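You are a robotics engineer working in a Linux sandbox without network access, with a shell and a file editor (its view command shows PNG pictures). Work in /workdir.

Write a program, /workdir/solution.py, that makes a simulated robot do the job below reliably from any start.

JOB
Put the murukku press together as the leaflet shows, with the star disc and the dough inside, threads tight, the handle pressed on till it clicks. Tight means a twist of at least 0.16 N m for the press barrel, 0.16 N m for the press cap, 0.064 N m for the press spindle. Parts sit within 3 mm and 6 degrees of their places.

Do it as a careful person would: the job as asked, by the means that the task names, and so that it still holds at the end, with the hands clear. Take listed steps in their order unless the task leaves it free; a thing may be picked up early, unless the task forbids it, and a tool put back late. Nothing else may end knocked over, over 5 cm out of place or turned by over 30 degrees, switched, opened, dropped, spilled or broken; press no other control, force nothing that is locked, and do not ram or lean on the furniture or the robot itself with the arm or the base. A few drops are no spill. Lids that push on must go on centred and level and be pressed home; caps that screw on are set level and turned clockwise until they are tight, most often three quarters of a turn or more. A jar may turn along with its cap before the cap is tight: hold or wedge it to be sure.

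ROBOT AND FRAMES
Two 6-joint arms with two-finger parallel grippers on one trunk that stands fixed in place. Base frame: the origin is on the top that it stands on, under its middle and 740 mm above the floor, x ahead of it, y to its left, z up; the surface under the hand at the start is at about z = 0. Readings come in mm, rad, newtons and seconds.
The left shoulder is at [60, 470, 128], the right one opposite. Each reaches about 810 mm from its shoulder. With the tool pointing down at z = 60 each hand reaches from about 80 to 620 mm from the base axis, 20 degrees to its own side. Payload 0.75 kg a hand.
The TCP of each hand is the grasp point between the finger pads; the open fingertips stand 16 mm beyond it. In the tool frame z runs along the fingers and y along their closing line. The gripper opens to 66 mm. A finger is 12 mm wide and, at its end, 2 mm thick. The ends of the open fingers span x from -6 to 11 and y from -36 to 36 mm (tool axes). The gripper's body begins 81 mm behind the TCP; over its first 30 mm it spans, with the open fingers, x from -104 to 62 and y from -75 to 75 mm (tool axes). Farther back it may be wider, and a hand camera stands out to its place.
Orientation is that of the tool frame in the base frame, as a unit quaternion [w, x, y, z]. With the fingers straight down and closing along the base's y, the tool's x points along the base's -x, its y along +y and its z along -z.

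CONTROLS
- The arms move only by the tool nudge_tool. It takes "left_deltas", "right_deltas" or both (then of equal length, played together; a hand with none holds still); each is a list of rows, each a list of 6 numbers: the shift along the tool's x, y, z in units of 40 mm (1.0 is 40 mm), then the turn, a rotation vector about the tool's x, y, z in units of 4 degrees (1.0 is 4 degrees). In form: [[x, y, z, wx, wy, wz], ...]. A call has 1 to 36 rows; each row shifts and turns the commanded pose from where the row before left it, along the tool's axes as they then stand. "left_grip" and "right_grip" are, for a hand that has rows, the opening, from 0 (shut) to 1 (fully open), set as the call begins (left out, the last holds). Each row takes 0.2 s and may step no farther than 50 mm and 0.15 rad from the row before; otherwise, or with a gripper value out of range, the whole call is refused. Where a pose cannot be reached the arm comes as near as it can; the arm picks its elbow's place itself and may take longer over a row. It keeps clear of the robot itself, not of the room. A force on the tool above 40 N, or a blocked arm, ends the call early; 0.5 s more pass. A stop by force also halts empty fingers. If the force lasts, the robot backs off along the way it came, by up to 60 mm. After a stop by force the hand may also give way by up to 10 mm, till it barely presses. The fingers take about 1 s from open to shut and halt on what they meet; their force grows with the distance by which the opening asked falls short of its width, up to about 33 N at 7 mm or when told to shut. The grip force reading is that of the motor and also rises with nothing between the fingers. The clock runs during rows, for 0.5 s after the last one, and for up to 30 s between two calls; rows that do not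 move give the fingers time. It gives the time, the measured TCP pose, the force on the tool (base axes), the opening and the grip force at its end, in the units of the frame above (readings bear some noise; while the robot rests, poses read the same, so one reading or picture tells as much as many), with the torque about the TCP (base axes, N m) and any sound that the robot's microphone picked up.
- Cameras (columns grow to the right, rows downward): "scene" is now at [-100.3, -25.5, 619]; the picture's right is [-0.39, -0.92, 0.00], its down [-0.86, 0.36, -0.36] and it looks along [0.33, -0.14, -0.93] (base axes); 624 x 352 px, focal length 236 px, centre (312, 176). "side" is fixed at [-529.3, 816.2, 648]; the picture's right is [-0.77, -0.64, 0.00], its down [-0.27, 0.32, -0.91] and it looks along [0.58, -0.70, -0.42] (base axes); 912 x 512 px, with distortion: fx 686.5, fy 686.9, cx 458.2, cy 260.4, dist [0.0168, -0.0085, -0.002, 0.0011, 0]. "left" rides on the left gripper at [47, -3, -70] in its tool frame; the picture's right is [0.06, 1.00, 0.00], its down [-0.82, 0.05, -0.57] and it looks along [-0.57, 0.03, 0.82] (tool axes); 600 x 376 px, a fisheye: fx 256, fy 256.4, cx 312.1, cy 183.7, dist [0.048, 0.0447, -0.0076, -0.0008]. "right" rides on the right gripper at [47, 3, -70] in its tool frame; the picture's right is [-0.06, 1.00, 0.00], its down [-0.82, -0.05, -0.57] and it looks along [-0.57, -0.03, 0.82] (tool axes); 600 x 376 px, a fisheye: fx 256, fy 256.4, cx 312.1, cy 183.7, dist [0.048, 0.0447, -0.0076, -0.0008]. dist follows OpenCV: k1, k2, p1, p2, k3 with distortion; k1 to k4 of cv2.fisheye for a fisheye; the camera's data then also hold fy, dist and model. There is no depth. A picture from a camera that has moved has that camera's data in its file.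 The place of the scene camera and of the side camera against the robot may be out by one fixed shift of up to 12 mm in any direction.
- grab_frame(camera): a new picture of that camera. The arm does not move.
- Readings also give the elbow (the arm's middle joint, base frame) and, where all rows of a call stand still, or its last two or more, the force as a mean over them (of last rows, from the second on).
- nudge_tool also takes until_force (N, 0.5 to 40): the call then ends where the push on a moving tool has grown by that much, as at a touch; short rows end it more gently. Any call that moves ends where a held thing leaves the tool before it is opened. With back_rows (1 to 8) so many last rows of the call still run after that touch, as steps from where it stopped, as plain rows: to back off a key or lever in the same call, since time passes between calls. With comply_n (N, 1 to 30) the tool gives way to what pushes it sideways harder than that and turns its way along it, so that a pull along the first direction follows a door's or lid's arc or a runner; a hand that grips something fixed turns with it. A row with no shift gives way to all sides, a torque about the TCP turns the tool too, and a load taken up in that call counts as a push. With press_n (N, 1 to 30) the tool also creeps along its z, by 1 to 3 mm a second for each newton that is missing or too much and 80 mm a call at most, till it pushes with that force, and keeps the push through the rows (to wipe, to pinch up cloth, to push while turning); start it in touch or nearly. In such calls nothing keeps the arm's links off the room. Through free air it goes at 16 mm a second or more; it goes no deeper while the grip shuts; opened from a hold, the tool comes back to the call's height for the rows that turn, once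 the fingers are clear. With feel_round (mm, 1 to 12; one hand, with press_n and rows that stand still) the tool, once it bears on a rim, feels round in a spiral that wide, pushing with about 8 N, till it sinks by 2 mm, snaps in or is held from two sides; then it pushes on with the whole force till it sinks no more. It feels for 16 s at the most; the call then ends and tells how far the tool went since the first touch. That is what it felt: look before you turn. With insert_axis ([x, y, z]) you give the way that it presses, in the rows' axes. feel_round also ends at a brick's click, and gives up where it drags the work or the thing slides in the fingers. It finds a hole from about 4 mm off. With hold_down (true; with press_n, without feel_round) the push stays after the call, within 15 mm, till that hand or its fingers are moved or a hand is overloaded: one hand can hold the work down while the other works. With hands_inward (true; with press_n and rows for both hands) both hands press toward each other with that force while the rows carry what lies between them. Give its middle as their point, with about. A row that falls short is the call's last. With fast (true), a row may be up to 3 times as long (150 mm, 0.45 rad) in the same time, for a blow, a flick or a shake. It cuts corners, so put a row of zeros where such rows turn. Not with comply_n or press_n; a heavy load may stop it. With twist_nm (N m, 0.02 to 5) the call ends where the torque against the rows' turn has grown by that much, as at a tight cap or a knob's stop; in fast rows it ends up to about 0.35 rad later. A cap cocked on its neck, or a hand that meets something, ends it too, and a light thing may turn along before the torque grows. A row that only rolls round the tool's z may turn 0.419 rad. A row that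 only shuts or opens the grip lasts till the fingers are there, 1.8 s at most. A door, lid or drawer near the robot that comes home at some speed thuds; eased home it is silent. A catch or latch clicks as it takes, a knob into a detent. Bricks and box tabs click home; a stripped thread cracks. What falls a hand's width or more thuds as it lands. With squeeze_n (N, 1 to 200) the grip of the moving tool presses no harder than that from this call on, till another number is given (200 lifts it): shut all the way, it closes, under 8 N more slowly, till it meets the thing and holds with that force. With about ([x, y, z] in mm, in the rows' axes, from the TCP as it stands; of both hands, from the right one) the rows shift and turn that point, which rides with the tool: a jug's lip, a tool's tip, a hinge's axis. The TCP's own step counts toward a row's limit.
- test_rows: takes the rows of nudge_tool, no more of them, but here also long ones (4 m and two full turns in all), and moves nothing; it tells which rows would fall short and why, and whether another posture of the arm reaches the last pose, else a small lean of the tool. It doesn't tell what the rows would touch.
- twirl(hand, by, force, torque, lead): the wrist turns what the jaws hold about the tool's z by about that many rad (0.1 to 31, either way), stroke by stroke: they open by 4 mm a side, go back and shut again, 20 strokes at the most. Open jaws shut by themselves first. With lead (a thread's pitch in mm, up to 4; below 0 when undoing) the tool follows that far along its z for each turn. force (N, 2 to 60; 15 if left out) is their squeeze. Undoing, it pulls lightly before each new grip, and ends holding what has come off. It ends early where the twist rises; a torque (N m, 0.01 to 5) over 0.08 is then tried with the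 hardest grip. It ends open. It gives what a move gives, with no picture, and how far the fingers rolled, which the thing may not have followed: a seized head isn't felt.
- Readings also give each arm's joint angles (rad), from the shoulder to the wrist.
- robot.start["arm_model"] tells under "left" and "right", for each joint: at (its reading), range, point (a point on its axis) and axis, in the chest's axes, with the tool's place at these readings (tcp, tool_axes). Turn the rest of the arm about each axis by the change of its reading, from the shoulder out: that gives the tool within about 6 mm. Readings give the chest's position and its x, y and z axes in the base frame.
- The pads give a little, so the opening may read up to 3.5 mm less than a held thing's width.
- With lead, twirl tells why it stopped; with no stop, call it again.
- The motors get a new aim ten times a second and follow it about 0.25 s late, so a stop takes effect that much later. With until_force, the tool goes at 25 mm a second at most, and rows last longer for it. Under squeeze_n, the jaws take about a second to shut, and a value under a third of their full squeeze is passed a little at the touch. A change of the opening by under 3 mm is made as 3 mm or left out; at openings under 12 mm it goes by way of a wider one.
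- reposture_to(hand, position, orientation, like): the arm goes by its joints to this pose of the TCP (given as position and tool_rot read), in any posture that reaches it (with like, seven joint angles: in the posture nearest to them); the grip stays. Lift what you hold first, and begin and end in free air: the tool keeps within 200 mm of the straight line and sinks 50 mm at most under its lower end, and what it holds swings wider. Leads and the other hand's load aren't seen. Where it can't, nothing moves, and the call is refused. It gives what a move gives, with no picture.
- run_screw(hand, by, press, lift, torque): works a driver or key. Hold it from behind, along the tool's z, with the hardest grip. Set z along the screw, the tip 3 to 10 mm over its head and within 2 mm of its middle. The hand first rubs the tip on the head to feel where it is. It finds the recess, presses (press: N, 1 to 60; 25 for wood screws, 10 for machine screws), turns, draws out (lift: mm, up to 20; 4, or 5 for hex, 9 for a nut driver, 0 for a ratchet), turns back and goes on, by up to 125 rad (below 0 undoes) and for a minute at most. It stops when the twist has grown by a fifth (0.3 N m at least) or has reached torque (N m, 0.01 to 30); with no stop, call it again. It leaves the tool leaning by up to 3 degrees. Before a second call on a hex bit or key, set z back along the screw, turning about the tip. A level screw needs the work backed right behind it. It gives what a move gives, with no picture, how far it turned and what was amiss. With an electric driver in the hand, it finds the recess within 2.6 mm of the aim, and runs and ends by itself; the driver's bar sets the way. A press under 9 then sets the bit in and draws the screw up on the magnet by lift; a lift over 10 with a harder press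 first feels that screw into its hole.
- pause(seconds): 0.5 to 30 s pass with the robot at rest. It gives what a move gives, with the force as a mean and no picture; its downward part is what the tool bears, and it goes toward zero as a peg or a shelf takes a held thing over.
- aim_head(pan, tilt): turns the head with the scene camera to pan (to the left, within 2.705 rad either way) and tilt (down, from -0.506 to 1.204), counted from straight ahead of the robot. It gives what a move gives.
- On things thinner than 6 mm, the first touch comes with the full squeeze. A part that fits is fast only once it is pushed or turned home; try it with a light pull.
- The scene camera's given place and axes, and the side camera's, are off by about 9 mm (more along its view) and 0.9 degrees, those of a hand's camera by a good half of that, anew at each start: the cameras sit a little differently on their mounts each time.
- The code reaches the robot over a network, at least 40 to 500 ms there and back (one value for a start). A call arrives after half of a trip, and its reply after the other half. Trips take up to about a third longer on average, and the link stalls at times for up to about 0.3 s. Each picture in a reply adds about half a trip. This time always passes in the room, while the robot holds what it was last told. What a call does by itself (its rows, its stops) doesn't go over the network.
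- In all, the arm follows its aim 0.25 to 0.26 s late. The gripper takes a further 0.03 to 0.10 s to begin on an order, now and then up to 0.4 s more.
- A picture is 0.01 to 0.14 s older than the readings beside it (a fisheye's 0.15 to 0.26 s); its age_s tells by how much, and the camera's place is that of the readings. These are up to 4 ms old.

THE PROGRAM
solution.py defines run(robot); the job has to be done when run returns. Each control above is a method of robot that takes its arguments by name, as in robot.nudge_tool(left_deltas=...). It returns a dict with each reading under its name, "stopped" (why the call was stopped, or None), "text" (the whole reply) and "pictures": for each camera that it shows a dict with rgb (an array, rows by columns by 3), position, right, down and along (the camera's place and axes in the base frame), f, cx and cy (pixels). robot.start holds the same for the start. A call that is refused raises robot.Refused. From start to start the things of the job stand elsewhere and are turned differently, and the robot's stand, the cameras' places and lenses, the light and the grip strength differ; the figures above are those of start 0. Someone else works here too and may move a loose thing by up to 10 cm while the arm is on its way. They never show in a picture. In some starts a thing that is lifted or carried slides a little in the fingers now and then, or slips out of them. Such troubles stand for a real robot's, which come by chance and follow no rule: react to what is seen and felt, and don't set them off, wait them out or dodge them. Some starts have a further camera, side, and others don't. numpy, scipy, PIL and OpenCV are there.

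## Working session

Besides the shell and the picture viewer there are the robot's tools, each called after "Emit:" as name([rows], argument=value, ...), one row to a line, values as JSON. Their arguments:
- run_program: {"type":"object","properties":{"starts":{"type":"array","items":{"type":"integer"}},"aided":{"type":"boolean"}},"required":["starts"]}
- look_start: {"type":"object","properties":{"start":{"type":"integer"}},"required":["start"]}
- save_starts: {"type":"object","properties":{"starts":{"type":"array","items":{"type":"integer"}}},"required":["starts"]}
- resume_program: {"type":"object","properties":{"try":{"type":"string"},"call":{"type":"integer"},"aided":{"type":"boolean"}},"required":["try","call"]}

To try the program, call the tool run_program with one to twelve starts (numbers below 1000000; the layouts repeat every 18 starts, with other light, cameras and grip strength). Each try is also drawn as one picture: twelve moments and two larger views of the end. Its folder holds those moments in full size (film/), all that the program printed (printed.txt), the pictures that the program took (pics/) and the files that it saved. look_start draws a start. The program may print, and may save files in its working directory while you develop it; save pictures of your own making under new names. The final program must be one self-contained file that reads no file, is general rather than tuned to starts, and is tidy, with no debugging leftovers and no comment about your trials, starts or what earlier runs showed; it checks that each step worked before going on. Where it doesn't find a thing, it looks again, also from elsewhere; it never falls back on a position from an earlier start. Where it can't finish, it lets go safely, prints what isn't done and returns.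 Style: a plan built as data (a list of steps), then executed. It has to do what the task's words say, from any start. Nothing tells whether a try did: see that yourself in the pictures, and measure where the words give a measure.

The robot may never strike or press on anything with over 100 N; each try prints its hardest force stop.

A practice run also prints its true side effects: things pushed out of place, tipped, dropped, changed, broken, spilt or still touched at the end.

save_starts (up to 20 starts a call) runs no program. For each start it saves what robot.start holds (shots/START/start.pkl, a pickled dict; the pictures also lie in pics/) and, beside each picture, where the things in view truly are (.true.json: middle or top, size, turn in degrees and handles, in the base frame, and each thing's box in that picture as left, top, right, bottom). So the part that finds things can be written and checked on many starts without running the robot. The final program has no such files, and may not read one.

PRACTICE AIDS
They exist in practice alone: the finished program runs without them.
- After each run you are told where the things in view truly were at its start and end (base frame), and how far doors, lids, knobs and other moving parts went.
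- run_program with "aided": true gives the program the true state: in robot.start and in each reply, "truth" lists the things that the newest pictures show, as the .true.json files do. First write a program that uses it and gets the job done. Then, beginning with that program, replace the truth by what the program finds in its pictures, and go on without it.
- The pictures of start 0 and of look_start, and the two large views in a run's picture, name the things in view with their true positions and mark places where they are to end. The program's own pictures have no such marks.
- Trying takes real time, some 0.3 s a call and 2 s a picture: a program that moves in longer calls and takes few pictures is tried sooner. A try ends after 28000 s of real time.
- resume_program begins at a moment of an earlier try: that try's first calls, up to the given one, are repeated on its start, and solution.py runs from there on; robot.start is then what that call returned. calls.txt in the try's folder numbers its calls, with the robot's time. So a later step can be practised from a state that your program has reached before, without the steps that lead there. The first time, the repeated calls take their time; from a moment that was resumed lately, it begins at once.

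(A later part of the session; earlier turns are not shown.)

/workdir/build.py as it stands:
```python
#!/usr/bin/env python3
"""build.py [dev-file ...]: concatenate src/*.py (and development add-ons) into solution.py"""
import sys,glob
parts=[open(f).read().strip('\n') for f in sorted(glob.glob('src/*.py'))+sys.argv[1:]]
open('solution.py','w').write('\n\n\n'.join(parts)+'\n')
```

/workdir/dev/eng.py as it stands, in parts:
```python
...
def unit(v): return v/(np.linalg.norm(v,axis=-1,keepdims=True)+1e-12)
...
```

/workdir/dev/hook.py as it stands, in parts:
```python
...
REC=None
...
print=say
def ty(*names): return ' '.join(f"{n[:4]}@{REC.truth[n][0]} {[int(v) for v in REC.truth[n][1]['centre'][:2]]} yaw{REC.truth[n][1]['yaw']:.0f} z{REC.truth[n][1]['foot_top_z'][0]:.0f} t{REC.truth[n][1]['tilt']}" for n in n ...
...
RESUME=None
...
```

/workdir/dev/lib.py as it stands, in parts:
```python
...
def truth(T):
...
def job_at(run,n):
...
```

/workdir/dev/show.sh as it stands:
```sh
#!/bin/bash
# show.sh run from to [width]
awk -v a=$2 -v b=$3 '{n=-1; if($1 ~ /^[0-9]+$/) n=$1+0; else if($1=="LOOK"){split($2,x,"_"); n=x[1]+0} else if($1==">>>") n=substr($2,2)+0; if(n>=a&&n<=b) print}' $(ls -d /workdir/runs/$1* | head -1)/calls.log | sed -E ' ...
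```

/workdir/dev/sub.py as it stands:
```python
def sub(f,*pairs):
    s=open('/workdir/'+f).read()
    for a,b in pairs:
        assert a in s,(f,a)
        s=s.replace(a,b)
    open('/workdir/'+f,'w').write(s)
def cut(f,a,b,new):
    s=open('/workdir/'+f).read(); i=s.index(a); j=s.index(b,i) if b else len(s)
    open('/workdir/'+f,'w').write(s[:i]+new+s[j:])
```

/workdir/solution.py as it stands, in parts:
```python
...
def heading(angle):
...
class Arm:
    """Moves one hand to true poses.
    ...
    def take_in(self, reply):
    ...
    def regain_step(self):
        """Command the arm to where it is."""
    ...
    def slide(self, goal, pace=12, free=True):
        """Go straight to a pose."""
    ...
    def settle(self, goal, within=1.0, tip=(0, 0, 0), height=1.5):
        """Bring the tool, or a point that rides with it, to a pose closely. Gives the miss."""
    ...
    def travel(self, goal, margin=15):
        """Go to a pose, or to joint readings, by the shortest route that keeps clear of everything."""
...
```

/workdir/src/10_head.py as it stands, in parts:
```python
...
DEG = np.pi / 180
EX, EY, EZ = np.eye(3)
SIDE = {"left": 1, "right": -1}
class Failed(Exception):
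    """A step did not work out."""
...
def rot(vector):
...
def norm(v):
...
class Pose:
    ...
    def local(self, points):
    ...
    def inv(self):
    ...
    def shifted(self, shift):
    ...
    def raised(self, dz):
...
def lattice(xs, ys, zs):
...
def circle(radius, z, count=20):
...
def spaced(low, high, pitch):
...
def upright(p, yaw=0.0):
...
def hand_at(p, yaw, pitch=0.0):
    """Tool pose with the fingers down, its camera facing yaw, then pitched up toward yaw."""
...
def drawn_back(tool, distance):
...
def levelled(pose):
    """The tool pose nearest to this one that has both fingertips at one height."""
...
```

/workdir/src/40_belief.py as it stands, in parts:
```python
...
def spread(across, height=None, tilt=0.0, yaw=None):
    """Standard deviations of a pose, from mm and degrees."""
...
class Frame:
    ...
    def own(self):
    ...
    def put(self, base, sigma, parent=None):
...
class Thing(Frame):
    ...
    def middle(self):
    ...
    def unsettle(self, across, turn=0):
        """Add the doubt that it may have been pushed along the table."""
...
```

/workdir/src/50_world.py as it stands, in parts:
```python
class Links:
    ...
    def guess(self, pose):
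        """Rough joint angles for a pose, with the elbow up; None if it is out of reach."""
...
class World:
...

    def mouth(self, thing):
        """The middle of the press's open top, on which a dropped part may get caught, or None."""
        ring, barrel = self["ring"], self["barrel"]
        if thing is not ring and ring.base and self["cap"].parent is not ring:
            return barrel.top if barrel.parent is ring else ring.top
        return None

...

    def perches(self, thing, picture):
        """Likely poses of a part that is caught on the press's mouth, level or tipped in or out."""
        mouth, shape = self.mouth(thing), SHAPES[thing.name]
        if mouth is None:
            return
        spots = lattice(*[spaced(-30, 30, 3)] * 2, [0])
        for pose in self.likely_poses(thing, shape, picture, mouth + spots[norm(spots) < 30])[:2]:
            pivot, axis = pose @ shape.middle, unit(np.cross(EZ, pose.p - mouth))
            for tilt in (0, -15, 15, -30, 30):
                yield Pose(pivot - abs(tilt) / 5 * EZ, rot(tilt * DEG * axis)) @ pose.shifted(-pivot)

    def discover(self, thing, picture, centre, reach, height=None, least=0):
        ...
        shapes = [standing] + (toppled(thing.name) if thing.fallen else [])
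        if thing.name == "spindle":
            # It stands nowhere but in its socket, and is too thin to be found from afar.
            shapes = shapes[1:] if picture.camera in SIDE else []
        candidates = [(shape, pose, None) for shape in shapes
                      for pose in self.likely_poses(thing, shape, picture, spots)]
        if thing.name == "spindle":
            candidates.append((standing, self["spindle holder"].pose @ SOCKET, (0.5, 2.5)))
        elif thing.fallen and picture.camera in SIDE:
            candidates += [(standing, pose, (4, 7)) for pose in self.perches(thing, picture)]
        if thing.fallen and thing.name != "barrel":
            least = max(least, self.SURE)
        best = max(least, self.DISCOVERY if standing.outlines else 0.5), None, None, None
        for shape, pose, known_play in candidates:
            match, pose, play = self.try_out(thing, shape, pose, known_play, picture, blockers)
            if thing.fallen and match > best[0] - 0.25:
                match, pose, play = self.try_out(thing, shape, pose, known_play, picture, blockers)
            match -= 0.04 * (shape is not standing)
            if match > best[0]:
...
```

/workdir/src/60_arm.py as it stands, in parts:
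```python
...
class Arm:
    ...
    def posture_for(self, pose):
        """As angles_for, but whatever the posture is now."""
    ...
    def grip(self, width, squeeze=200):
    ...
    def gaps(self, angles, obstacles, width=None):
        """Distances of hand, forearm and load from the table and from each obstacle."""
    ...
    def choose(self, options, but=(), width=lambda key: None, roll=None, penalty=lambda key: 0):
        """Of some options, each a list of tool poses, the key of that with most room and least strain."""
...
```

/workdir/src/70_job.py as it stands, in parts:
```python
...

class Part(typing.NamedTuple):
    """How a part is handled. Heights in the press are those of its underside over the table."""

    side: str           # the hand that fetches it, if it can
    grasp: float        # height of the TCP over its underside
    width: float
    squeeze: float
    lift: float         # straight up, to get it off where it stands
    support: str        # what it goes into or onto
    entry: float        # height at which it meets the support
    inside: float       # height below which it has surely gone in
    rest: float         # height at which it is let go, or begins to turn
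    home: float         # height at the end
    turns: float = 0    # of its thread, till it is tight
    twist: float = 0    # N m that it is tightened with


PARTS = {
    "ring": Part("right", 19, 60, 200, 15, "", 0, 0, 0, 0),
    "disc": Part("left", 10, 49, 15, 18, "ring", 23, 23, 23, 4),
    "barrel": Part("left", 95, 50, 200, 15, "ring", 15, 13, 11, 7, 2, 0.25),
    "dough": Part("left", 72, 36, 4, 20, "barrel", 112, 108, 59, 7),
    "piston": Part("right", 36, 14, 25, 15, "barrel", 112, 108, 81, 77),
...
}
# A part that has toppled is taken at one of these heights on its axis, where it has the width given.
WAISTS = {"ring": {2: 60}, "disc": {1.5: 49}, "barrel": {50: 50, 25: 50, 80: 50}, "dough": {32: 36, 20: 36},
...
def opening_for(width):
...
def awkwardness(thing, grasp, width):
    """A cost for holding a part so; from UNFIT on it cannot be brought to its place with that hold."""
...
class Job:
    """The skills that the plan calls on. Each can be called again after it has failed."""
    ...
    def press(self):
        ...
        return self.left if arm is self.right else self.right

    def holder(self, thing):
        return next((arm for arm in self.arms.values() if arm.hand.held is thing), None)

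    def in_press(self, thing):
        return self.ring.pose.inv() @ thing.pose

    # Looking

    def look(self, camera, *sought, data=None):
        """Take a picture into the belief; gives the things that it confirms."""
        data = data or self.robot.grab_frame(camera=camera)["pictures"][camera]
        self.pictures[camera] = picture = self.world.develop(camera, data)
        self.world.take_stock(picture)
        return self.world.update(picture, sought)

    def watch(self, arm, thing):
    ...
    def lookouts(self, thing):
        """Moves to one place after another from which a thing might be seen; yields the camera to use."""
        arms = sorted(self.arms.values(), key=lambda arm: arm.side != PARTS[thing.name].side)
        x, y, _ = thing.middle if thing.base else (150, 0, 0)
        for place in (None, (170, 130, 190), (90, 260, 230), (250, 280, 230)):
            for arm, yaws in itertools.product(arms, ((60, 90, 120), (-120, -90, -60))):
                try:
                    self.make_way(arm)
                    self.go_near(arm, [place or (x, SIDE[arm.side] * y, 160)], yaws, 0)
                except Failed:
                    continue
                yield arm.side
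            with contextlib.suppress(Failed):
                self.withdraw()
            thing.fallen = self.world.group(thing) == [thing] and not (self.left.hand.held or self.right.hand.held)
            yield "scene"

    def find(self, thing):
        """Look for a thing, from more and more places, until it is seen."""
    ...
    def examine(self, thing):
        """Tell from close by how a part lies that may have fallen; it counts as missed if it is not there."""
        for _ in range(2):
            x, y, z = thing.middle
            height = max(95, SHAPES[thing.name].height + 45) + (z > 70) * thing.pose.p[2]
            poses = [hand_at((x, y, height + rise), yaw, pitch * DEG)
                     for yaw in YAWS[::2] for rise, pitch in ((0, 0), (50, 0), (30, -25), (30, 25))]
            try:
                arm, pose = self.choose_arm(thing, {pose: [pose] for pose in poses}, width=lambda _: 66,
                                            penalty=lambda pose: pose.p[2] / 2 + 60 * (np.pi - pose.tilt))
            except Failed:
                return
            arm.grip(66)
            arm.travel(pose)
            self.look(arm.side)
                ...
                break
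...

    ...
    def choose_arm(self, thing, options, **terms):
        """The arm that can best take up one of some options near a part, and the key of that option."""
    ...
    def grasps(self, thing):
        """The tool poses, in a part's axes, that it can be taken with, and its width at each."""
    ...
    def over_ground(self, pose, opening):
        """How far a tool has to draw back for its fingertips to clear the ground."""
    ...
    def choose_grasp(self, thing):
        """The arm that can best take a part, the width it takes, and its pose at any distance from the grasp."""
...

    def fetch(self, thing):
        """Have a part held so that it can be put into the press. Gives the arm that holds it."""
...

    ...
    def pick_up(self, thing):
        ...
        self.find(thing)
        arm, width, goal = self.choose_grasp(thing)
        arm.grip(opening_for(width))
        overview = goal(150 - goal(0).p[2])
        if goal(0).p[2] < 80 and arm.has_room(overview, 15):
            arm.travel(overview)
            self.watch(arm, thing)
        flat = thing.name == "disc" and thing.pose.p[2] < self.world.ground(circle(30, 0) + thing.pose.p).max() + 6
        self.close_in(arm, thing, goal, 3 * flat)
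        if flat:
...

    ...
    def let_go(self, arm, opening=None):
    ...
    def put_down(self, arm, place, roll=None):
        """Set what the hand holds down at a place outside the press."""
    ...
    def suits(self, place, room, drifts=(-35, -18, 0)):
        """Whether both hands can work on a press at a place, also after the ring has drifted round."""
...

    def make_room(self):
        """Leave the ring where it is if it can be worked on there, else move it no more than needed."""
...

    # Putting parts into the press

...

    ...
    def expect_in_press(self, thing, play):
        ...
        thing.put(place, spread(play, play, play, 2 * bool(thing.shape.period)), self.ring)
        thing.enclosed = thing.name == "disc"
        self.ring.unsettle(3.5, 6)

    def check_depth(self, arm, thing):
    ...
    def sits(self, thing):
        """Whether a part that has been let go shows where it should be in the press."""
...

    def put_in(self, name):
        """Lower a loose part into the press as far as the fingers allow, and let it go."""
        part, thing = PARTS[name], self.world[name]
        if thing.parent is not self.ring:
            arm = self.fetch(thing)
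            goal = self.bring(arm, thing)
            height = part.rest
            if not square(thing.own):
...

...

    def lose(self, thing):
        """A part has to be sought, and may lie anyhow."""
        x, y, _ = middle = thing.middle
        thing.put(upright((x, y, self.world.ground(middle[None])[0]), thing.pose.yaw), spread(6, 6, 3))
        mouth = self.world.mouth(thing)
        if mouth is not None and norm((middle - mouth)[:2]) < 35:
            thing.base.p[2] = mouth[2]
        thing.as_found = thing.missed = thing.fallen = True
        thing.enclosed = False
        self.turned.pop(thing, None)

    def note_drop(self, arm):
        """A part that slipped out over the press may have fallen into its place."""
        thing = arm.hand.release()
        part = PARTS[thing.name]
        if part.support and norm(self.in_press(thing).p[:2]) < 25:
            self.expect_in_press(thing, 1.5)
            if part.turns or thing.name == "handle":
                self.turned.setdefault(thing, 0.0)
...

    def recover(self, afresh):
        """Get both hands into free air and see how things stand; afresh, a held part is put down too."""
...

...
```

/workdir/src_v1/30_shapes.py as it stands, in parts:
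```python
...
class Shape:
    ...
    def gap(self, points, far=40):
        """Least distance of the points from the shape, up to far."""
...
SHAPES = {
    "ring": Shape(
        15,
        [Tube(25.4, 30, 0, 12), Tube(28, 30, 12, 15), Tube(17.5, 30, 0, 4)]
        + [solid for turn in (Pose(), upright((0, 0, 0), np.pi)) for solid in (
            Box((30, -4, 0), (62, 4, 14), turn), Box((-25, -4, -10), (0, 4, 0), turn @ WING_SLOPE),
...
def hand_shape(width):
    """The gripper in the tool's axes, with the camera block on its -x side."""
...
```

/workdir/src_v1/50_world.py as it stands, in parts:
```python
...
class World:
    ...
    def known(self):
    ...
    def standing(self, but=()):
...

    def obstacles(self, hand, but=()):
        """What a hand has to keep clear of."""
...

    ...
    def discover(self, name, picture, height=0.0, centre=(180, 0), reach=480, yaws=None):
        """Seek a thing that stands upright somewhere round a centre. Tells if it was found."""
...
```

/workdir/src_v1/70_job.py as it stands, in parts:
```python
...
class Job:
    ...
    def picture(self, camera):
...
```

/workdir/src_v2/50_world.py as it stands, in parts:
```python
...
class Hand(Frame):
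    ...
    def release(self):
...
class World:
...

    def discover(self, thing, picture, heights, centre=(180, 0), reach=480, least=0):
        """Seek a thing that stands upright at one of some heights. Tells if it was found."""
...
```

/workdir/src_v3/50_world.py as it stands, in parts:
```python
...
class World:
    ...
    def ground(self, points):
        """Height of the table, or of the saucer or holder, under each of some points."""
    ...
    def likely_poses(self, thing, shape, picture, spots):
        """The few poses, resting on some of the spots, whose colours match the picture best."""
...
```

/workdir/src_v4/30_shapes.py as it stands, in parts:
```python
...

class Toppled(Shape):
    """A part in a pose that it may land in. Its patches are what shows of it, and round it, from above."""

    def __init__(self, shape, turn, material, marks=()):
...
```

```bash
cd /workdir && python3 - <<'EOF'
import sys; sys.path.insert(0,'dev')
from sub import *
cut('src/50_world.py','    def mouth(self, thing):','    def obstacles(self, hand, but=()):','')
cut('src/50_world.py','    def perches(self, thing, picture):','    def discover(self, thing, picture,','''    def perches(self, thing, shape, picture):
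        """Likely poses of a part that fell onto the press: in its place, or caught on the rim and tipped."""
        part, spots = PARTS[thing.name], lattice(*[spaced(-30, 30, 3)] * 2, [0])
        mouth = self[part.support].top
        if not isinstance(shape, Toppled):
            yield upright((*mouth[:2], part.rest if part.turns else part.home))
        for pose in self.likely_poses(thing, shape, picture, mouth + spots[norm(spots) < 30])[:1]:
            pivot = pose @ shape.middle
            axis = pose.R[:, 1] if isinstance(shape, Toppled) else unit(np.cross(EZ, pivot - mouth))
            for tilt in (0, -15, 15, -30, 30):
                yield Pose(pivot - abs(tilt) / 5 * EZ, rot(tilt * DEG * axis)) @ pose.shifted(-pivot)

''')
sub('src/50_world.py',('''        elif thing.fallen and picture.camera in SIDE:
            candidates += [(standing, pose, (4, 7)) for pose in self.perches(thing, picture)]
''','''        elif thing.fallen and picture.camera in SIDE and PARTS[thing.name].support in ("ring", "barrel"):
            candidates += [(shape, pose, (4, 7)) for shape in shapes for pose in self.perches(thing, shape, picture)]
'''))
# the table of parts belongs with the things
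s=open('src/70_job.py').read()
i=s.index('class Part(typing.NamedTuple):'); j=s.index('# A part that has toppled is taken')
table=s[i:j]; open('src/70_job.py','w').write(s[:i]+s[j:])
sub('src/30_shapes.py',('''class Toppled(Shape):''',table+'''

class Toppled(Shape):'''))
sub('src/70_job.py',
('''            height = max(95, SHAPES[thing.name].height + 45) + (z > 70) * thing.pose.p[2]
''','''            height = max(50, size, z + size / 2) + 45
'''),
('''        for _ in range(2):
            x, y, z = thing.middle
''','''        size = SHAPES[thing.name].height
        for _ in range(2):
            x, y, z = thing.middle
'''),
('''        x, y, _ = thing.middle if thing.base else (150, 0, 0)
''','''        x, y, z = thing.middle if thing.base else (150, 0, 0)
'''),
('''[place or (x, SIDE[arm.side] * y, 160)]''','''[place or (x, SIDE[arm.side] * y, max(160, z + 65))]'''),
('''        thing.enclosed = thing.name == "disc"
        self.ring.unsettle(3.5, 6)
''','''        thing.shape, thing.enclosed = SHAPES[thing.name], thing.name == "disc"
        thing.as_found = thing.missed = thing.fallen = False
        self.ring.unsettle(3.5, 6)
'''),
('''    def put_in(self, name):''','''    def fell_in(self, thing):
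        """Whether a part that was dropped over the press has come to rest in its place."""
        if thing.base is None or self.holder(thing) or not self.over_press(thing):
            return False
        self.examine(thing)
        place = self.in_press(thing)
        if thing.missed or (norm(place.p[:2]) < 5 and place.tilt < 4 * DEG):
            self.expect_in_press(thing, 1.5)
            if self.sits(thing):
                return True
            self.lose(thing)
        return False

    def put_in(self, name):'''),
('''        if thing.parent is not self.ring:
            arm = self.fetch(thing)''','''        if thing.parent is not self.ring and not self.fell_in(thing):
            arm = self.fetch(thing)'''),
('''        part, thing = PARTS[name], self.world[name]
        if thing not in self.turned:
            arm = self.fetch(thing)''','''        part, thing = PARTS[name], self.world[name]
        if thing not in self.turned and self.fell_in(thing):
            self.turned[thing] = 0.0
        if thing not in self.turned:
            arm = self.fetch(thing)'''),
('''    # Looking
''','''    def over_press(self, thing):
        return thing is not self.ring and norm(self.ring.pose.local(thing.middle)[:2]) < 35

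    # Looking
'''))
cut('src/70_job.py','    def lose(self, thing):','    def recover(self, afresh):','''    def lose(self, thing):
        """A part has to be sought. It may lie anyhow, even on top of the press."""
        x, y, _ = middle = thing.middle
        z = PARTS[thing.name].entry if self.over_press(thing) else self.world.ground(middle[None])[0]
        thing.put(upright((x, y, z), thing.pose.yaw), spread(6, 6, 3))
        thing.shape, thing.enclosed = SHAPES[thing.name], False
        thing.as_found = thing.missed = thing.fallen = True
        self.turned.pop(thing, None)

    def note_drop(self, arm):
        thing = arm.hand.release()
        if thing in self.turned:
            self.expect_in_press(thing, 0.3)
        else:
            self.lose(thing)
        arm.grip(66)

''')
EOF
./build.py dev/hook.py dev/d3.py && python3 -c "import solution" && ls runs/046_start205/*.pkl runs/046_start56/*.pkl runs/046_start55/*.pkl
```

```text
runs/046_start205/calls.pkl
runs/046_start205/state_0.pkl
runs/046_start205/state_110.pkl
runs/046_start205/state_12.pkl
runs/046_start205/state_232.pkl
runs/046_start205/state_289.pkl
runs/046_start205/state_75.pkl
runs/046_start55/calls.pkl
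runs/046_start55/state_0.pkl
runs/046_start55/state_12.pkl
runs/046_start55/state_190.pkl
runs/046_start55/state_240.pkl
runs/046_start55/state_437.pkl
runs/046_start55/state_441.pkl
runs/046_start55/state_47.pkl
runs/046_start56/calls.pkl
runs/046_start56/state_0.pkl
runs/046_start56/state_12.pkl
runs/046_start56/state_207.pkl
runs/046_start56/state_256.pkl
runs/046_start56/state_305.pkl
runs/046_start56/state_309.pkl
runs/046_start56/state_391.pkl
runs/046_start56/state_42.pkl
runs/046_start56/state_432.pkl
runs/046_start56/state_79.pkl
```

```bash
cd /workdir && cat > /tmp/a.py <<'EOF'
exec(open('/workdir/dev/lib.py').read())
j=job_at('046_start205',28); ring=j.ring; arm=j.right
print('grasp',ring.own.inv().p,ring.own.inv().yaw/DEG,ring.own.inv().tilt/DEG, ring.pose.p, ring.pose.yaw/DEG, j.world['leaflet'].pose.p)
def pd(arm,place,roll=None):
    thing=ring; print('place',place.p,place.yaw/DEG)
    pivot=place@thing.shape.middle
    def goal(rise,yaw): return upright(pivot+rise*EZ,yaw)@place.shifted(-pivot)@thing.own.inv()
    for yaw in (0,np.pi):
        for r in (0,15):
            a=arm.posture_for(goal(r,yaw)); print(yaw,r,a, None if a is None else arm.gaps(a,j.world.obstacles(arm.hand)), arm.links.guess(goal(r,yaw)))
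j.put_down=pd; j.make_room(); print(arm.links.limits, arm.links.read)
EOF
OMP_NUM_THREADS=1 python3 /tmp/a.py
```

```text
grasp [-1.2 -0.2 19.2] -29.99528950002854 179.87127711579413 [110.3 -34.9  54.4] 65.24587142300471 [ 204.4 -105.5    0. ]
place [110.3 -34.9   0. ] 125.24587142300469
0 0 [ 1.5  0.4  1.7 -0.   1.  -0.1] [-0.  -4.1 40.  30.4 40.  40.  40.  40.  40.  40.  40.  38.5 40.  40.  40.  40. ] [ 1.5  0.4  1.7 -0.   1.  -0.2]
0 15 [ 1.5  0.4  1.7 -0.   1.1 -0.1] [15.   2.8 40.  37.7 40.  40.  40.  40.  40.  40.  40.  38.8 40.  40.  40.  40. ] [ 1.5  0.4  1.7 -0.   1.1 -0.2]
3.141592653589793 0 [1.5 0.4 1.7 0.  1.  3. ] [ 0.  -1.7 40.  40.  40.  40.  40.  13.8 40.  40.  40.  38.5 40.  40.  40.  40. ] [1.5 0.4 1.7 0.  1.  2.9]
3.141592653589793 15 [1.5 0.4 1.7 0.  1.1 3. ] [15.   4.4 40.  40.  40.  40.  40.  21.6 40.  40.  40.  38.8 40.  40.  40.  40. ] [1.5 0.4 1.7 0.  1.1 2.9]
[[-3.1  3.1]
 [-1.8  1.2]
 [ 0.   3.1]
 [-3.1  3.1]
 [-1.8  2.2]
 [-3.1  3.1]] [ 1.5  0.4  1.6 -0.   1.2  0.9]
```

```bash
cd /workdir && python3 - <<'EOF'
import sys; sys.path.insert(0,'dev')
from sub import *
cut('src/70_job.py','    def make_room(self):','    # Putting parts into the press','''    def work_place(self):
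        """The nearest place at which the ring, as it is held, can be set down and worked on."""
        ring = self.ring
        now, around = ring.pose, self.world.standing([ring])
        needs = np.vstack([ring.shape.surface, circle(45, 5), circle(55, 40), ring.own.local(hand_shape(66).surface)])
        steps = sorted(lattice(*[np.arange(-150, 151, 10)] * 2, [0, -15, 15, -30, 30, 45, 60]), key=norm)
        for demands, (dx, dy, turn) in itertools.product(((15,), (8,), (8, [0]), (4, [])), steps):
            place = upright((now.p[0] + dx, now.p[1] + dy, 0), now.yaw + turn * DEG)
            if all(shape.gap(at.local(place @ needs)) > 10 for shape, at in around) and self.suits(place, *demands):
                return place
        raise Failed("no place for the ring that both hands reach")

    def make_room(self):
        """Leave the ring where it is if it can be worked on there, else move it no more than needed."""
        ring = self.ring
        if not self.holder(ring):
            self.find(ring)
        if self.holder(ring) or ring.fallen or not self.suits(ring.pose, 9):
            self.put_down(self.fetch(ring), self.work_place())

''')
EOF
cat dev/t_room.py; OMP_NUM_THREADS=1 python3 /tmp/a.py
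```

```text
import sys; sys.path.insert(0,'dev')
from lib import *
for line in open('/tmp/lay.txt'):
    n,d,c=line.split(); job,_=load(f'{d}/state_{c}.pkl'); W=job.world
    for a in job.arms.values():
        l=a.links; a.clockwise=l.clockwise=np.sign(l.axes[5]@l.tool.R[:,2])
    got=[]; job.fetch=lambda t:None; job.find=lambda t:None; job.put_down=lambda a,p:got.append(p); t=time.time()
    try: job.make_room()
    except Failed as e: print(e)
    now=job.ring.pose; p=got[0] if got else now
    print(n,now.p[:2].round(),round(wrap(now.yaw-np.pi/2,np.pi)/DEG),'->',(p.p-now.p)[:2].round(),round(wrap(p.yaw-now.yaw)/DEG),'%.1fs'%(time.time()-t),flush=True)
grasp [-1.2 -0.2 19.2] -29.99528950002854 179.87127711579413 [110.3 -34.9  54.4] 65.24587142300471 [ 204.4 -105.5    0. ]
place [120.3 -34.9   0. ] 110.24587142300471
0 0 [ 1.4  0.4  1.7 -0.   1.   0.1] [-0.  12.2 40.  38.7 40.  40.  40.  40.  40.  40.  40.  31.3 40.  40.  40.  40. ] [ 1.4  0.4  1.7 -0.   1.   0. ]
0 15 [ 1.4  0.4  1.7 -0.   1.1  0.1] [15.  15.8 40.  40.  40.  40.  40.  40.  40.  40.  40.  31.7 40.  40.  40.  40. ] [ 1.4  0.4  1.7 -0.   1.1  0. ]
3.141592653589793 0 None None [ 1.4  0.4  1.7  0.   1.  -3.1]
3.141592653589793 15 None None [ 1.4  0.4  1.7  0.   1.1 -3.1]
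[[-3.1  3.1]
 [-1.8  1.2]
 [ 0.   3.1]
 [-3.1  3.1]
 [-1.8  2.2]
 [-3.1  3.1]] [ 1.5  0.4  1.6 -0.   1.2  0.9]
```

```bash
cd /workdir && cat > dev/res.sh <<'EOF'
#!/bin/bash
# res.sh run call [dev files]
r=$1; n=$2; shift; shift
cd /workdir && ./build.py dev/hook.py "$@" && sed -i "s#^RESUME=None#RESUME='/workdir/runs/$r/state_$n.pkl'#" solution.py && python3 -c "import solution"
EOF
chmod +x dev/res.sh; dev/res.sh 046_start205 289 dev/d3.py
```

```text
(no output)
```

Emit:
resume_program(try="046_start205", call=289, aided=true)

```text
start 205: the program ran to its end; ended at 893 s after 102 calls; force stops 0; side effects: none; picture: runs/047_start205/film.png
truly, at the start (base frame, mm): press foot ring middle [111.0, -32.0, 12.0], turned -115.0 degrees; star disc middle [-32.0, 216.0, 28.0], turned -100.0 degrees; roll of dough middle [272.0, 318.0, 40.0], turned -103.0 degrees; press piston middle [-9.0, -157.0, 16.0], turned -120.0 degrees; press barrel middle [80.0, 126.0, 53.0], turned -85.0 degrees; press cap middle [-4.0, -250.0, 13.0], turned -113.0 degrees; press spindle middle [123.0, -159.0, 63.0], turned -98.0 degrees; press handle middle [108.0, -273.0, 28.0], turned -98.0 degrees; murukku press leaflet middle [304.0, -102.0, 133.0], turned -90.0 degrees; steel saucer middle [272.0, 318.0, 6.0], turned -103.0 degrees; spindle holder middle [113.0, -233.0, 19.0], turned -98.0 degrees; fine-hole disc middle [-17.0, 297.0, 28.0], turned -100.0 degrees
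truly, at the end (base frame, mm): press foot ring middle [112.0, -32.0, 12.0], turned -81.0 degrees; star disc middle [112.0, -32.0, 6.0], turned -65.0 degrees; roll of dough middle [187.0, 60.0, 19.0], turned 19.0 degrees; press piston middle [-9.0, -157.0, 16.0], turned -120.0 degrees; press barrel middle [112.0, -32.0, 60.0], turned 88.0 degrees; press cap middle [-4.0, -250.0, 13.0], turned -113.0 degrees; press spindle middle [123.0, -159.0, 63.0], turned -98.0 degrees; press handle middle [108.0, -273.0, 28.0], turned -98.0 degrees; steel saucer middle [272.0, 318.0, 6.0], turned -103.0 degrees; spindle holder middle [113.0, -233.0, 19.0], turned -98.0 degrees; murukku press leaflet middle [310.0, -104.0, 133.0], turned -91.0 degrees; fine-hole disc middle [-17.0, 297.0, 28.0], turned -100.0 degrees; disc holder middle [-32.0, 216.0, 13.0], turned -100.0 degrees; ribbon disc middle [-46.0, 134.0, 28.0], turned -100.0 degrees
@324 put the dough into the barrel: TEST DROP dough d=22 h=12 -> doug@324 [187, 60] yaw19 z-1 t90 ring@324 [112, -32] yaw-81 z0 t0
@334 put the dough into the barrel: neither hand can get at the dough
@341 put the dough into the barrel: neither hand can get at the dough
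@348 put the dough into the barrel: neither hand can get at the dough
@355 put the dough into the barrel: neither hand can get at the dough
@362 put the dough into the barrel: neither hand can get at the dough
@369 put the dough into the barrel: neither hand can get at the dough
@376 put the dough into the barrel: neither hand can get at the dough
@383 put the dough into the barrel: neither hand can get at the dough
@390 put the dough into the barrel: neither hand can get at the dough
@391 GAVE UP
```

```bash
cd /workdir && dev/show.sh 047_start205 324 341 200; cat > /tmp/a.py <<'EOF'
exec(open('/workdir/dev/lib.py').read())
j=job_at('047_start205',335); t=j.world['dough']; print(t.pose.p,t.middle,t.pose.R[:,2],type(t.shape), j.world['leaflet'].pose.p)
names=['table','mast']+[x.name for x in j.world.known() if x is not t]+['hand','body','base']
for g,w in j.grasps(t).items():
    p=levelled(t.pose@g); s=j.over_ground(p,opening_for(w)); o=[]
    for arm in j.arms.values():
        ob=j.world.obstacles(arm.hand,[t]); ps=[arm.posture_for(q) for q in (drawn_back(p,s),drawn_back(p,s+45),drawn_back(p,s).raised(35))]
        if any(a is None for a in ps): o.append('unreach'); continue
        gg=np.min([arm.gaps(a,ob,opening_for(w)) for a in ps],0); k=gg[1:].argmin()+1; o.append(f'{names[k]}:{gg[k]:.0f}')
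    print(p.p,round(p.yaw/DEG),round(180-p.tilt/DEG),round(s),round(awkwardness(t,g,w)),o)
EOF
OMP_NUM_THREADS=1 python3 /tmp/a.py
```

```text
>>> @324 put the dough into the barrel: TEST DROP dough d=22 h=12 -> doug@324 [187, 60] yaw19 z-1 t90 ring@324 [112, -32] yaw-81 z0 t0
325 {left: 1, left_grip: 1.0, sq: 200} t=744.3 p=[109.0,-9.7,199.8] f=[-0.2,1.4,-1.9] w=66.0 g=0.0 
326 {left: 2} t=745.5 p=[109.0,-9.7,199.8] f=[0.4,1.9,-1.5] w=66.0 g=0.0 
327 {left: 4} t=747.2 p=[109.6,-8.9,224.5] f=[-0.2,3.9,-2.1] w=66.0 g=0.1 
  L328_scene d=0.1/0.0 cap:0.74[-3.5,-0.7,-0.7] hand:0.95[-3.4,-0.9,-0.4] doug:0.84[-1.7,2.7,-0.4]MOVED[62,105,-91][94,15,16] pist:0.87[-2.5,-0.6,-1.1] spin:0.86[-2.3,-1.1,-0.6] ring:0.91[-0.6,-1.5,0.
  L329_scene d=0.0/0.0 cap:0.73[-3.5,-0.7,-0.7] hand:0.95[-3.4,-0.9,-0.4] pist:0.86[-2.5,-0.6,-1.1] doug:0.84[-1.6,2.3,-0.5] spin:0.86[-2.3,-1.1,-0.6] ring:0.94[-0.5,-1.5,0.4] barr:0.89[-0.5,-1.5,0.1]
330 {left: 1, left_grip: 1.0, sq: 200} t=751.3 p=[109.4,-9.5,224.5] f=[-0.8,1.7,-0.3] w=66.0 g=0.0 
331 {left: 2} t=752.5 p=[109.4,-9.5,224.5] f=[-0.3,1.3,-1.2] w=66.0 g=0.1 
332 {left: 12} t=755.8 p=[182.8,62.1,119.9] f=[1.1,-0.8,-0.9] w=66.0 g=0.1 
  L333_left d=1.6/0.4 doug:0.77[-1.7,0.7,1.7]MOVED[0,-1,1][-3,2,-1] barr:0.51[-0.6,-1.4,-0.1] MISS spin(m0.72,c0.8)!
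>>> @333 examine dough est[118.6 -80.   17.3] t83.1 y-170 turned=0.00 | doug@333 [187, 60] yaw19 z-1 t90 ring@333 [112, -32] yaw-81 z0 t0
334 {left: 21} t=762.9 p=[193.0,328.7,233.7] f=[-0.8,0.5,0.0] w=66.0 g=0.1 
>>> @334 put the dough into the barrel: neither hand can get at the dough
  L335_scene d=0.1/0.0 cap:0.73[-3.5,-0.7,-0.7] hand:0.95[-3.4,-0.9,-0.4] barr:0.90[-0.5,-1.4,-0.0] pist:0.86[-2.5,-0.6,-1.1] doug:0.94[-2.4,-0.4,2.4]MOVED[0,-2,3][5,2,-1] spin:0.86[-2.3,-1.1,-0.7] ri
  L336_scene d=0.1/0.0 cap:0.72[-3.6,-0.7,-0.7] hand:0.95[-3.4,-0.9,-0.4] barr:0.88[-0.5,-1.4,0.0] pist:0.88[-2.6,-0.6,-1.1] doug:1.00[-2.6,-0.4,2.7] spin:0.86[-2.3,-1.1,-0.7] ring:0.97[-0.5,-1.4,0.4]
337 {left: 1, left_grip: 1.0, sq: 200} t=766.0 p=[193.0,328.7,233.7] f=[-0.2,0.1,-0.9] w=66.0 g=0.0 
338 {left: 2} t=767.2 p=[193.0,328.7,233.7] f=[-0.5,0.1,-1.5] w=66.0 g=0.0 
339 {left: 21} t=772.4 p=[181.5,58.9,116.6] f=[-0.2,2.0,0.7] w=66.0 g=0.0 
  L340_left d=0.6/0.2 doug:0.76[-1.5,-0.4,1.6] barr:0.66[-0.5,-1.3,-0.1] MISS spin(m0.70,c0.8)!
>>> @340 examine dough est[ 48.5 -92.6  25. ] t100.8 y11 turned=0.00 | doug@340 [187, 60] yaw19 z-1 t90 ring@340 [112, -32] yaw-81 z0 t0
341 {left: 17} t=779.1 p=[144.0,267.9,232.7] f=[0.3,-2.3,0.3] w=66.0 g=0.1 
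>>> @341 put the dough into the barrel: neither hand can get at the dough
[173.9  95.2  17.2] [184.9  62.3  21.4] [ 0.3 -0.9  0.1] <class '__main__.Toppled'> [ 202.3 -107.     0. ]
[185.1  61.5  21.5] -72 7 0 0 ['leaflet:-2', 'leaflet:-2']
[185.1  61.8  22.5] -72 22 0 3 ['leaflet:-2', 'unreach']
[185.1  61.5  20.5] -72 8 0 103 ['leaflet:-2', 'leaflet:-2']
[185.   62.2  23.3] -72 37 0 5 ['unreach', 'unreach']
[185.   61.8  19.6] -72 23 0 105 ['leaflet:-2', 'leaflet:-2']
[182.8  68.7  20.6] 108 7 0 0 ['unreach', 'leaflet:-2']
[182.8  68.7  21.6] 108 8 0 3 ['unreach', 'leaflet:-2']
[182.8  68.4  19.6] 108 22 0 3 ['unreach', 'unreach']
[182.9  68.4  22.5] 108 23 0 5 ['unreach', 'leaflet:-2']
[182.9  68.   18.8] 108 37 0 5 ['unreach', 'unreach']
[181.4  72.8  20.1] -72 7 0 0 ['leaflet:-2', 'leaflet:-2']
[181.3  73.1  21. ] -72 22 0 3 ['leaflet:-2', 'unreach']
[181.3  72.8  19.1] -72 8 0 103 ['leaflet:-2', 'leaflet:-2']
[181.2  73.5  21.9] -72 37 0 5 ['unreach', 'unreach']
[181.2  73.1  18.1] -72 23 0 105 ['leaflet:-2', 'leaflet:-2']
[179.   80.   19.1] 108 7 0 0 ['unreach', 'leaflet:-2']
[179.   80.   20.1] 108 8 0 3 ['unreach', 'leaflet:-2']
[179.   79.7  18.2] 108 22 0 3 ['unreach', 'unreach']
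[179.1  79.7  21.1] 108 23 0 5 ['unreach', 'leaflet:-2']
[179.2  79.3  17.3] 108 37 0 5 ['unreach', 'unreach']
```

```bash
cd /workdir && python3 - <<'EOF'
import sys; sys.path.insert(0,'dev')
from sub import *
sub('src/70_job.py',
('''        arm, width, goal = self.choose_grasp(thing)
        arm.grip(opening_for(width))
''','''        try:
            arm, width, goal = self.choose_grasp(thing)
        except Failed:
            self.rake(thing)
            raise
        arm.grip(opening_for(width))
'''),
('''    def fetch(self, thing):''','''    def rake(self, thing):
        """Hook one open finger over a part that has rolled against something, and draw it out."""
        around, body = self.world.standing([thing]), thing.pose @ thing.shape.surface
        options, costs = {}, {}
        for (grasp, width), side, angle in itertools.product(self.grasps(thing).items(), (1, -1), (80, 55, 35)):
            over, behind, _ = width / 2 * heading(angle * DEG)
            hook = levelled(thing.pose @ grasp) @ Pose((0, side * (32 - behind), -13.5 - over))
            hook = drawn_back(hook, self.over_ground(hook, 66))
            way = 45 * side * hook.R[:, 1]
            room = min(shape.gap(at.local(body + share * way)) for shape, at in around for share in (0.5, 1))
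            if room > 5:
                options[hook] = [hook, drawn_back(hook, 30), hook.shifted(way)]
                costs[hook] = 2 * (80 - angle) + 40 - room
        arm, hook = self.choose_arm(thing, options, but=[thing], width=lambda _: 66, penalty=costs.get)
        _, above, end = options[hook]
        arm.grip(66)
        arm.travel(above)
        arm.settle(above, 1.5)
        for pose, pace in ((hook, 4), (end, 3), (end.raised(40), 8)):
            arm.slide(pose, pace, free=False)
        self.lose(thing)

    def fetch(self, thing):'''))
EOF
cat > dev/resat.py <<'EOF'
# resume in the middle of a step: the world comes from a logged look, the rest from the step's state
LOOK=None
_load0=load
def load(f,robot=None):
    r=_load0(f,robot)
    if 'state_' in f and LOOK:
        job=r[0]; W=_load0(LOOK,robot)[0]; old=job.world
        job.turned={W[t.name]:v for t,v in job.turned.items()}; job.origins={W[t.name]:v for t,v in job.origins.items()}
        job.world=W; job.ring=W['ring']; job.wedged=None
        job.arms={s:Arm(robot,W,s) for s in SIDE}; job.left,job.right=job.arms['left'],job.arms['right']
        for a in job.arms.values(): a.reply=robot.pause(seconds=0.5); a.take_in(a.reply); a.regain_step()
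    return r
EOF
dev/res.sh 046_start205 289 dev/resat.py && sed -i "s#^LOOK=None#LOOK='/workdir/runs/047_start205/looks/335_scene.pkl'#" solution.py; head -3 runs/047_start205/calls.txt; grep -n "^46\|^335" runs/047_start205/calls.txt | head
```

```text
1 8.6 s nudge_tool
2 13.6 s nudge_tool
3 13.9 s grab_frame
46:46 113.1 s nudge_tool
335:335 763.3 s grab_frame
```

Emit:
resume_program(try="047_start205", call=335, aided=true)

```text
start 205: the program ran to its end; ended at 1558 s after 344 calls; force stops 0; side effects: none; picture: runs/048_start205/film.png
truly, at the start (base frame, mm): press foot ring middle [111.0, -32.0, 12.0], turned -115.0 degrees; star disc middle [-32.0, 216.0, 28.0], turned -100.0 degrees; roll of dough middle [272.0, 318.0, 40.0], turned -103.0 degrees; press piston middle [-9.0, -157.0, 16.0], turned -120.0 degrees; press barrel middle [80.0, 126.0, 53.0], turned -85.0 degrees; press cap middle [-4.0, -250.0, 13.0], turned -113.0 degrees; press spindle middle [123.0, -159.0, 63.0], turned -98.0 degrees; press handle middle [108.0, -273.0, 28.0], turned -98.0 degrees; murukku press leaflet middle [304.0, -102.0, 133.0], turned -90.0 degrees; steel saucer middle [272.0, 318.0, 6.0], turned -103.0 degrees; spindle holder middle [113.0, -233.0, 19.0], turned -98.0 degrees; fine-hole disc middle [-17.0, 297.0, 28.0], turned -100.0 degrees
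truly, at the end (base frame, mm): press foot ring middle [100.0, -28.0, 12.0], turned -92.0 degrees; press piston middle [100.0, -28.0, 93.0], turned -155.0 degrees; press barrel middle [100.0, -28.0, 60.0], turned 77.0 degrees; press cap middle [100.0, -28.0, 115.0], turned 12.0 degrees; press spindle middle [100.0, -28.0, 160.0], turned 71.0 degrees; press handle middle [100.0, -28.0, 214.0], turned -94.0 degrees; spindle holder middle [113.0, -234.0, 19.0], turned -98.0 degrees; steel saucer middle [272.0, 318.0, 6.0], turned -103.0 degrees; fine-hole disc middle [-17.0, 297.0, 28.0], turned -100.0 degrees; murukku press leaflet middle [310.0, -104.0, 133.0], turned -91.0 degrees; disc holder middle [-32.0, 216.0, 13.0], turned -100.0 degrees; ribbon disc middle [-46.0, 134.0, 28.0], turned -100.0 degrees
```

```bash
cd /workdir && grep ">>>" runs/048_start205/calls.log | head -16 | cut -c1-200; dev/show.sh 048_start205 294 318 150
```

```text
>>> @289 STEP put the dough into the barrel t=767.2 cpu=0
>>> @295 examine dough est[ 326.8 -211.6    5.9] t0.3 y-170 turned=0.00 | doug@295 [273, 322] yaw-110 z5 t0 ring@295 [112, -32] yaw-81 z0 t0
>>> @309 pick_up dough est[ 327.8 -210.2   63.5] t0.5 y-125 turned=0.00 | doug@309 [271, 322] yaw-109 z62 t0 ring@309 [112, -32] yaw-81 z0 t0
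>>> @309 fetch dough est[ 327.8 -210.2   63.5] t0.5 y-125 turned=0.00 | doug@309 [271, 322] yaw-109 z62 t0 ring@309 [112, -32] yaw-81 z0 t0
>>> @320 bring dough est[  0.6  -0.2 116.1] t0.1 y-173 turned=0.00 | doug@320 [112, -32] yaw-153 z116 t0 ring@320 [112, -32] yaw-81 z0 t0
>>> @329 inspect dough est[ 1.7 -0.2  6.4] t0.7 y-174 turned=0.00 | doug@329 [111, -29] yaw-154 z7 t0 ring@329 [112, -31] yaw-81 z0 t0
>>> @329 STEP have the dough stand in the middle t=841.7 cpu=8
>>> @333 DOUGH [-0.5  2.2] 2.3 true [-1.  2.]
>>> @347 DOUGH [ 0.5 -2. ] 2.1 true [ 1. -3.]
>>> @361 DOUGH [0.  0.2] 0.2 true [0. 0.]
>>> @361 STEP put the piston onto the dough t=916.3 cpu=11
>>> @377 pick_up piston est[-96.  146.2  56.2] t0.2 y-104 turned=0.00 | pist@377 [-8, -159] yaw-120 z57 t1 ring@377 [110, -31] yaw-75 z0 t0
>>> @377 fetch piston est[-96.  146.2  56.2] t0.2 y-104 turned=0.00 | pist@377 [-8, -159] yaw-120 z57 t1 ring@377 [110, -31] yaw-75 z0 t0
>>> @386 bring piston est[ -1.1   0.4 114. ] t0.3 y-119 turned=0.00 | pist@386 [110, -32] yaw-135 z116 t1 ring@386 [110, -31] yaw-75 z0 t0
>>> @395 inspect piston est[-0.9  0.3 80.3] t2.0 y-119 turned=0.00 | pist@395 [109, -31] yaw-138 z77 t0 ring@395 [110, -31] yaw-75 z0 t0
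>>> @395 STEP set the cap onto the barrel t=981.8 cpu=15
294 {left: 13} t=776.2 p=[268.9,318.0,127.0] f=[-0.3,0.0,-0.7] w=66.0 g=0.1 
  L295_left d=0.6/0.2 doug:0.88[1.7,-1.7,0.6]
>>> @295 examine dough est[ 326.8 -211.6    5.9] t0.3 y-170 turned=0.00 | doug@295 [273, 322] yaw-110 z5 t0 ring@295 [112, -32] yaw-81 z0 t0
296 {left: 1, left_grip: 0.94, sq: 200} t=779.0 p=[269.4,317.8,127.0] f=[-1.1,1.2,-0.5] w=61.9 g=0.0 
297 {left: 2} t=780.3 p=[269.4,317.8,127.0] f=[-1.0,0.4,-0.5] w=61.9 g=0.1 
298 {left: 6} t=782.4 p=[269.1,319.2,148.9] f=[0.9,0.3,-1.3] w=61.9 g=0.0 
  L299_left d=0.3/0.1 doug:0.89[2.2,-1.8,-0.3]
300 {left: 6} t=785.2 p=[272.0,319.1,123.9] f=[0.1,0.4,-0.4] w=61.9 g=0.1 
  L301_left d=0.2/0.0 doug:0.90[2.1,-1.7,-0.4]
302 {left: 8} t=788.4 p=[270.3,319.3,100.7] f=[-1.0,-0.1,0.4] w=61.9 g=0.1 
  L303_left d=0.2/0.0 doug:0.85[2.0,-1.8,-0.4]
304 {left: 9} t=791.8 p=[271.6,319.4,78.8] f=[1.1,-0.5,0.8] w=61.9 g=0.2 
  L305_left d=0.1/0.0 doug:0.91[2.0,-1.8,-0.3]
306 {left: 1, left_grip: 0.0, sq: 4} t=795.3 p=[271.5,319.5,78.8] f=[-0.4,-0.2,0.0] w=34.1 g=7.5 
307 {left: 2} t=797.0 p=[272.0,319.5,78.5] f=[0.3,0.1,-0.2] w=33.0 g=4.7 
308 {left: 14} t=800.7 p=[270.0,319.6,135.9] f=[0.2,-0.8,-1.6] w=33.0 g=3.9 
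  L309_left d=1.0/0.2 doug:0.89[1.7,-0.6,0.5]
>>> @309 pick_up dough est[ 327.8 -210.2   63.5] t0.5 y-125 turned=0.00 | doug@309 [271, 322] yaw-109 z62 t0 ring@309 [112, -32] yaw-81 z0 t0
>>> @309 fetch dough est[ 327.8 -210.2   63.5] t0.5 y-125 turned=0.00 | doug@309 [271, 322] yaw-109 z62 t0 ring@309 [112, -32] yaw-81 z0 t0
  L310_scene d=0.1/0.0 cap:0.72[-3.0,-1.0,-0.7] hand:0.97[-2.8,-0.9,-0.4] barr:0.90[-0.4,-1.3,0.0] pist:0.90[-2.2,-0.9,-1.1] spin:0.86[-1.9,-1.0,-0.7]
311 {left: 29} t=809.2 p=[116.1,-58.8,207.9] f=[0.7,1.0,-1.0] w=33.0 g=3.4 
  L312_left d=0.5/0.1 doug:0.83[-1.5,0.1,1.0] pist:0.94[-2.2,-0.9,-1.1] barr:0.89[-0.6,-1.7,0.0] spin:0.88[-1.9,-1.0,-0.7] hand:0.97[-2.7,-0.9,-0.4]
313 {left: 8} t=812.5 p=[109.9,-36.2,193.0] f=[1.1,-4.4,0.7] w=33.0 g=3.7 
314 {left: 6} t=814.6 p=[109.3,-33.9,197.8] f=[0.3,-3.1,-0.1] w=33.0 g=3.7 
  L315_left d=0.5/0.1 doug:0.84[-1.0,-1.0,0.1] spin:0.83[-1.8,-1.0,-0.7] barr:0.73[-0.8,-1.4,0.1] hand:0.91[-2.6,-0.9,-0.4] ring:0.99[-0.8,-1.4,0.4] p
316 {left: 7} t=817.7 p=[109.6,-32.5,190.3] f=[0.1,0.8,-1.5] w=33.0 g=3.5 
317 {left: 5} t=819.6 p=[109.4,-34.2,191.5] f=[-0.2,-0.4,-1.6] w=33.0 g=3.5 
  L318_left d=0.4/0.1 doug:0.86[-0.5,-1.0,0.6] spin:0.89[-1.8,-1.0,-0.7] barr:0.72[-0.8,-1.4,0.1] hand:0.96[-2.5,-0.9,-0.4] ring:0.97[-0.9,-1.4,0.4]
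```

```bash
cd /workdir && cat > dev/d4.py <<'EOF'
# practice only: lay long parts along the leaflet's foot once, to exercise the recovery
LAY=['barrel','dough']
_bring5=Job.bring
def _bring6(self,arm,thing):
    if thing.name not in LAY: return _bring5(self,arm,thing)
    LAY.remove(thing.name); L=self.world['leaflet'].pose; r=PARTS[thing.name].width/2; h=thing.shape.height
    around=self.world.standing([thing,self.world['leaflet']]); opts={}
    for y in np.arange(-200,201,20):
        for s in (1,-1):
            if abs(y+s*(h+r))>200: continue
            pts=L@lattice([-r-4],y+s*np.linspace(-r,h+2*r,8),[20])
            if min(sh.gap(at.local(pts),80) for sh,at in around)<r+12: continue
            for yaw in (0,np.pi):
                p=hand_at(L@(-r-4,y,PARTS[thing.name].grasp+1),L.yaw+yaw); opts[p]=[p,p.raised(25),p.shifted(75*s*L.R[:,1])]
    try: p=arm.choose(opts)
    except Failed: print('TEST no place'); return _bring5(self,arm,thing)
    arm.travel(opts[p][1]); arm.slide(p,5,free=False); self.let_go(arm,66); arm.slide(opts[p][2],8,free=False); arm.slide(arm.hand.pose.raised(50))
    thing.put(upright(opts[p][2].p*(1,1,0)),spread(5)); self.lose(thing)
    self.robot.grab_frame(camera='scene')
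    raise Failed(f'TEST LAY {thing.name} -> {ty(thing.name)} foot {L.local(np.array([*REC.truth[thing.name][1]["centre"]]))[0]:.0f}')
Job.bring=_bring6
EOF
sed "s/^DROP3=.*/DROP3={'piston':(9,24),'cap':(4,24)}/" dev/d3.py > dev/d3b.py; ./build.py dev/hook.py dev/d3b.py dev/d4.py && python3 -c "import solution"
```

```text
(no output)
```

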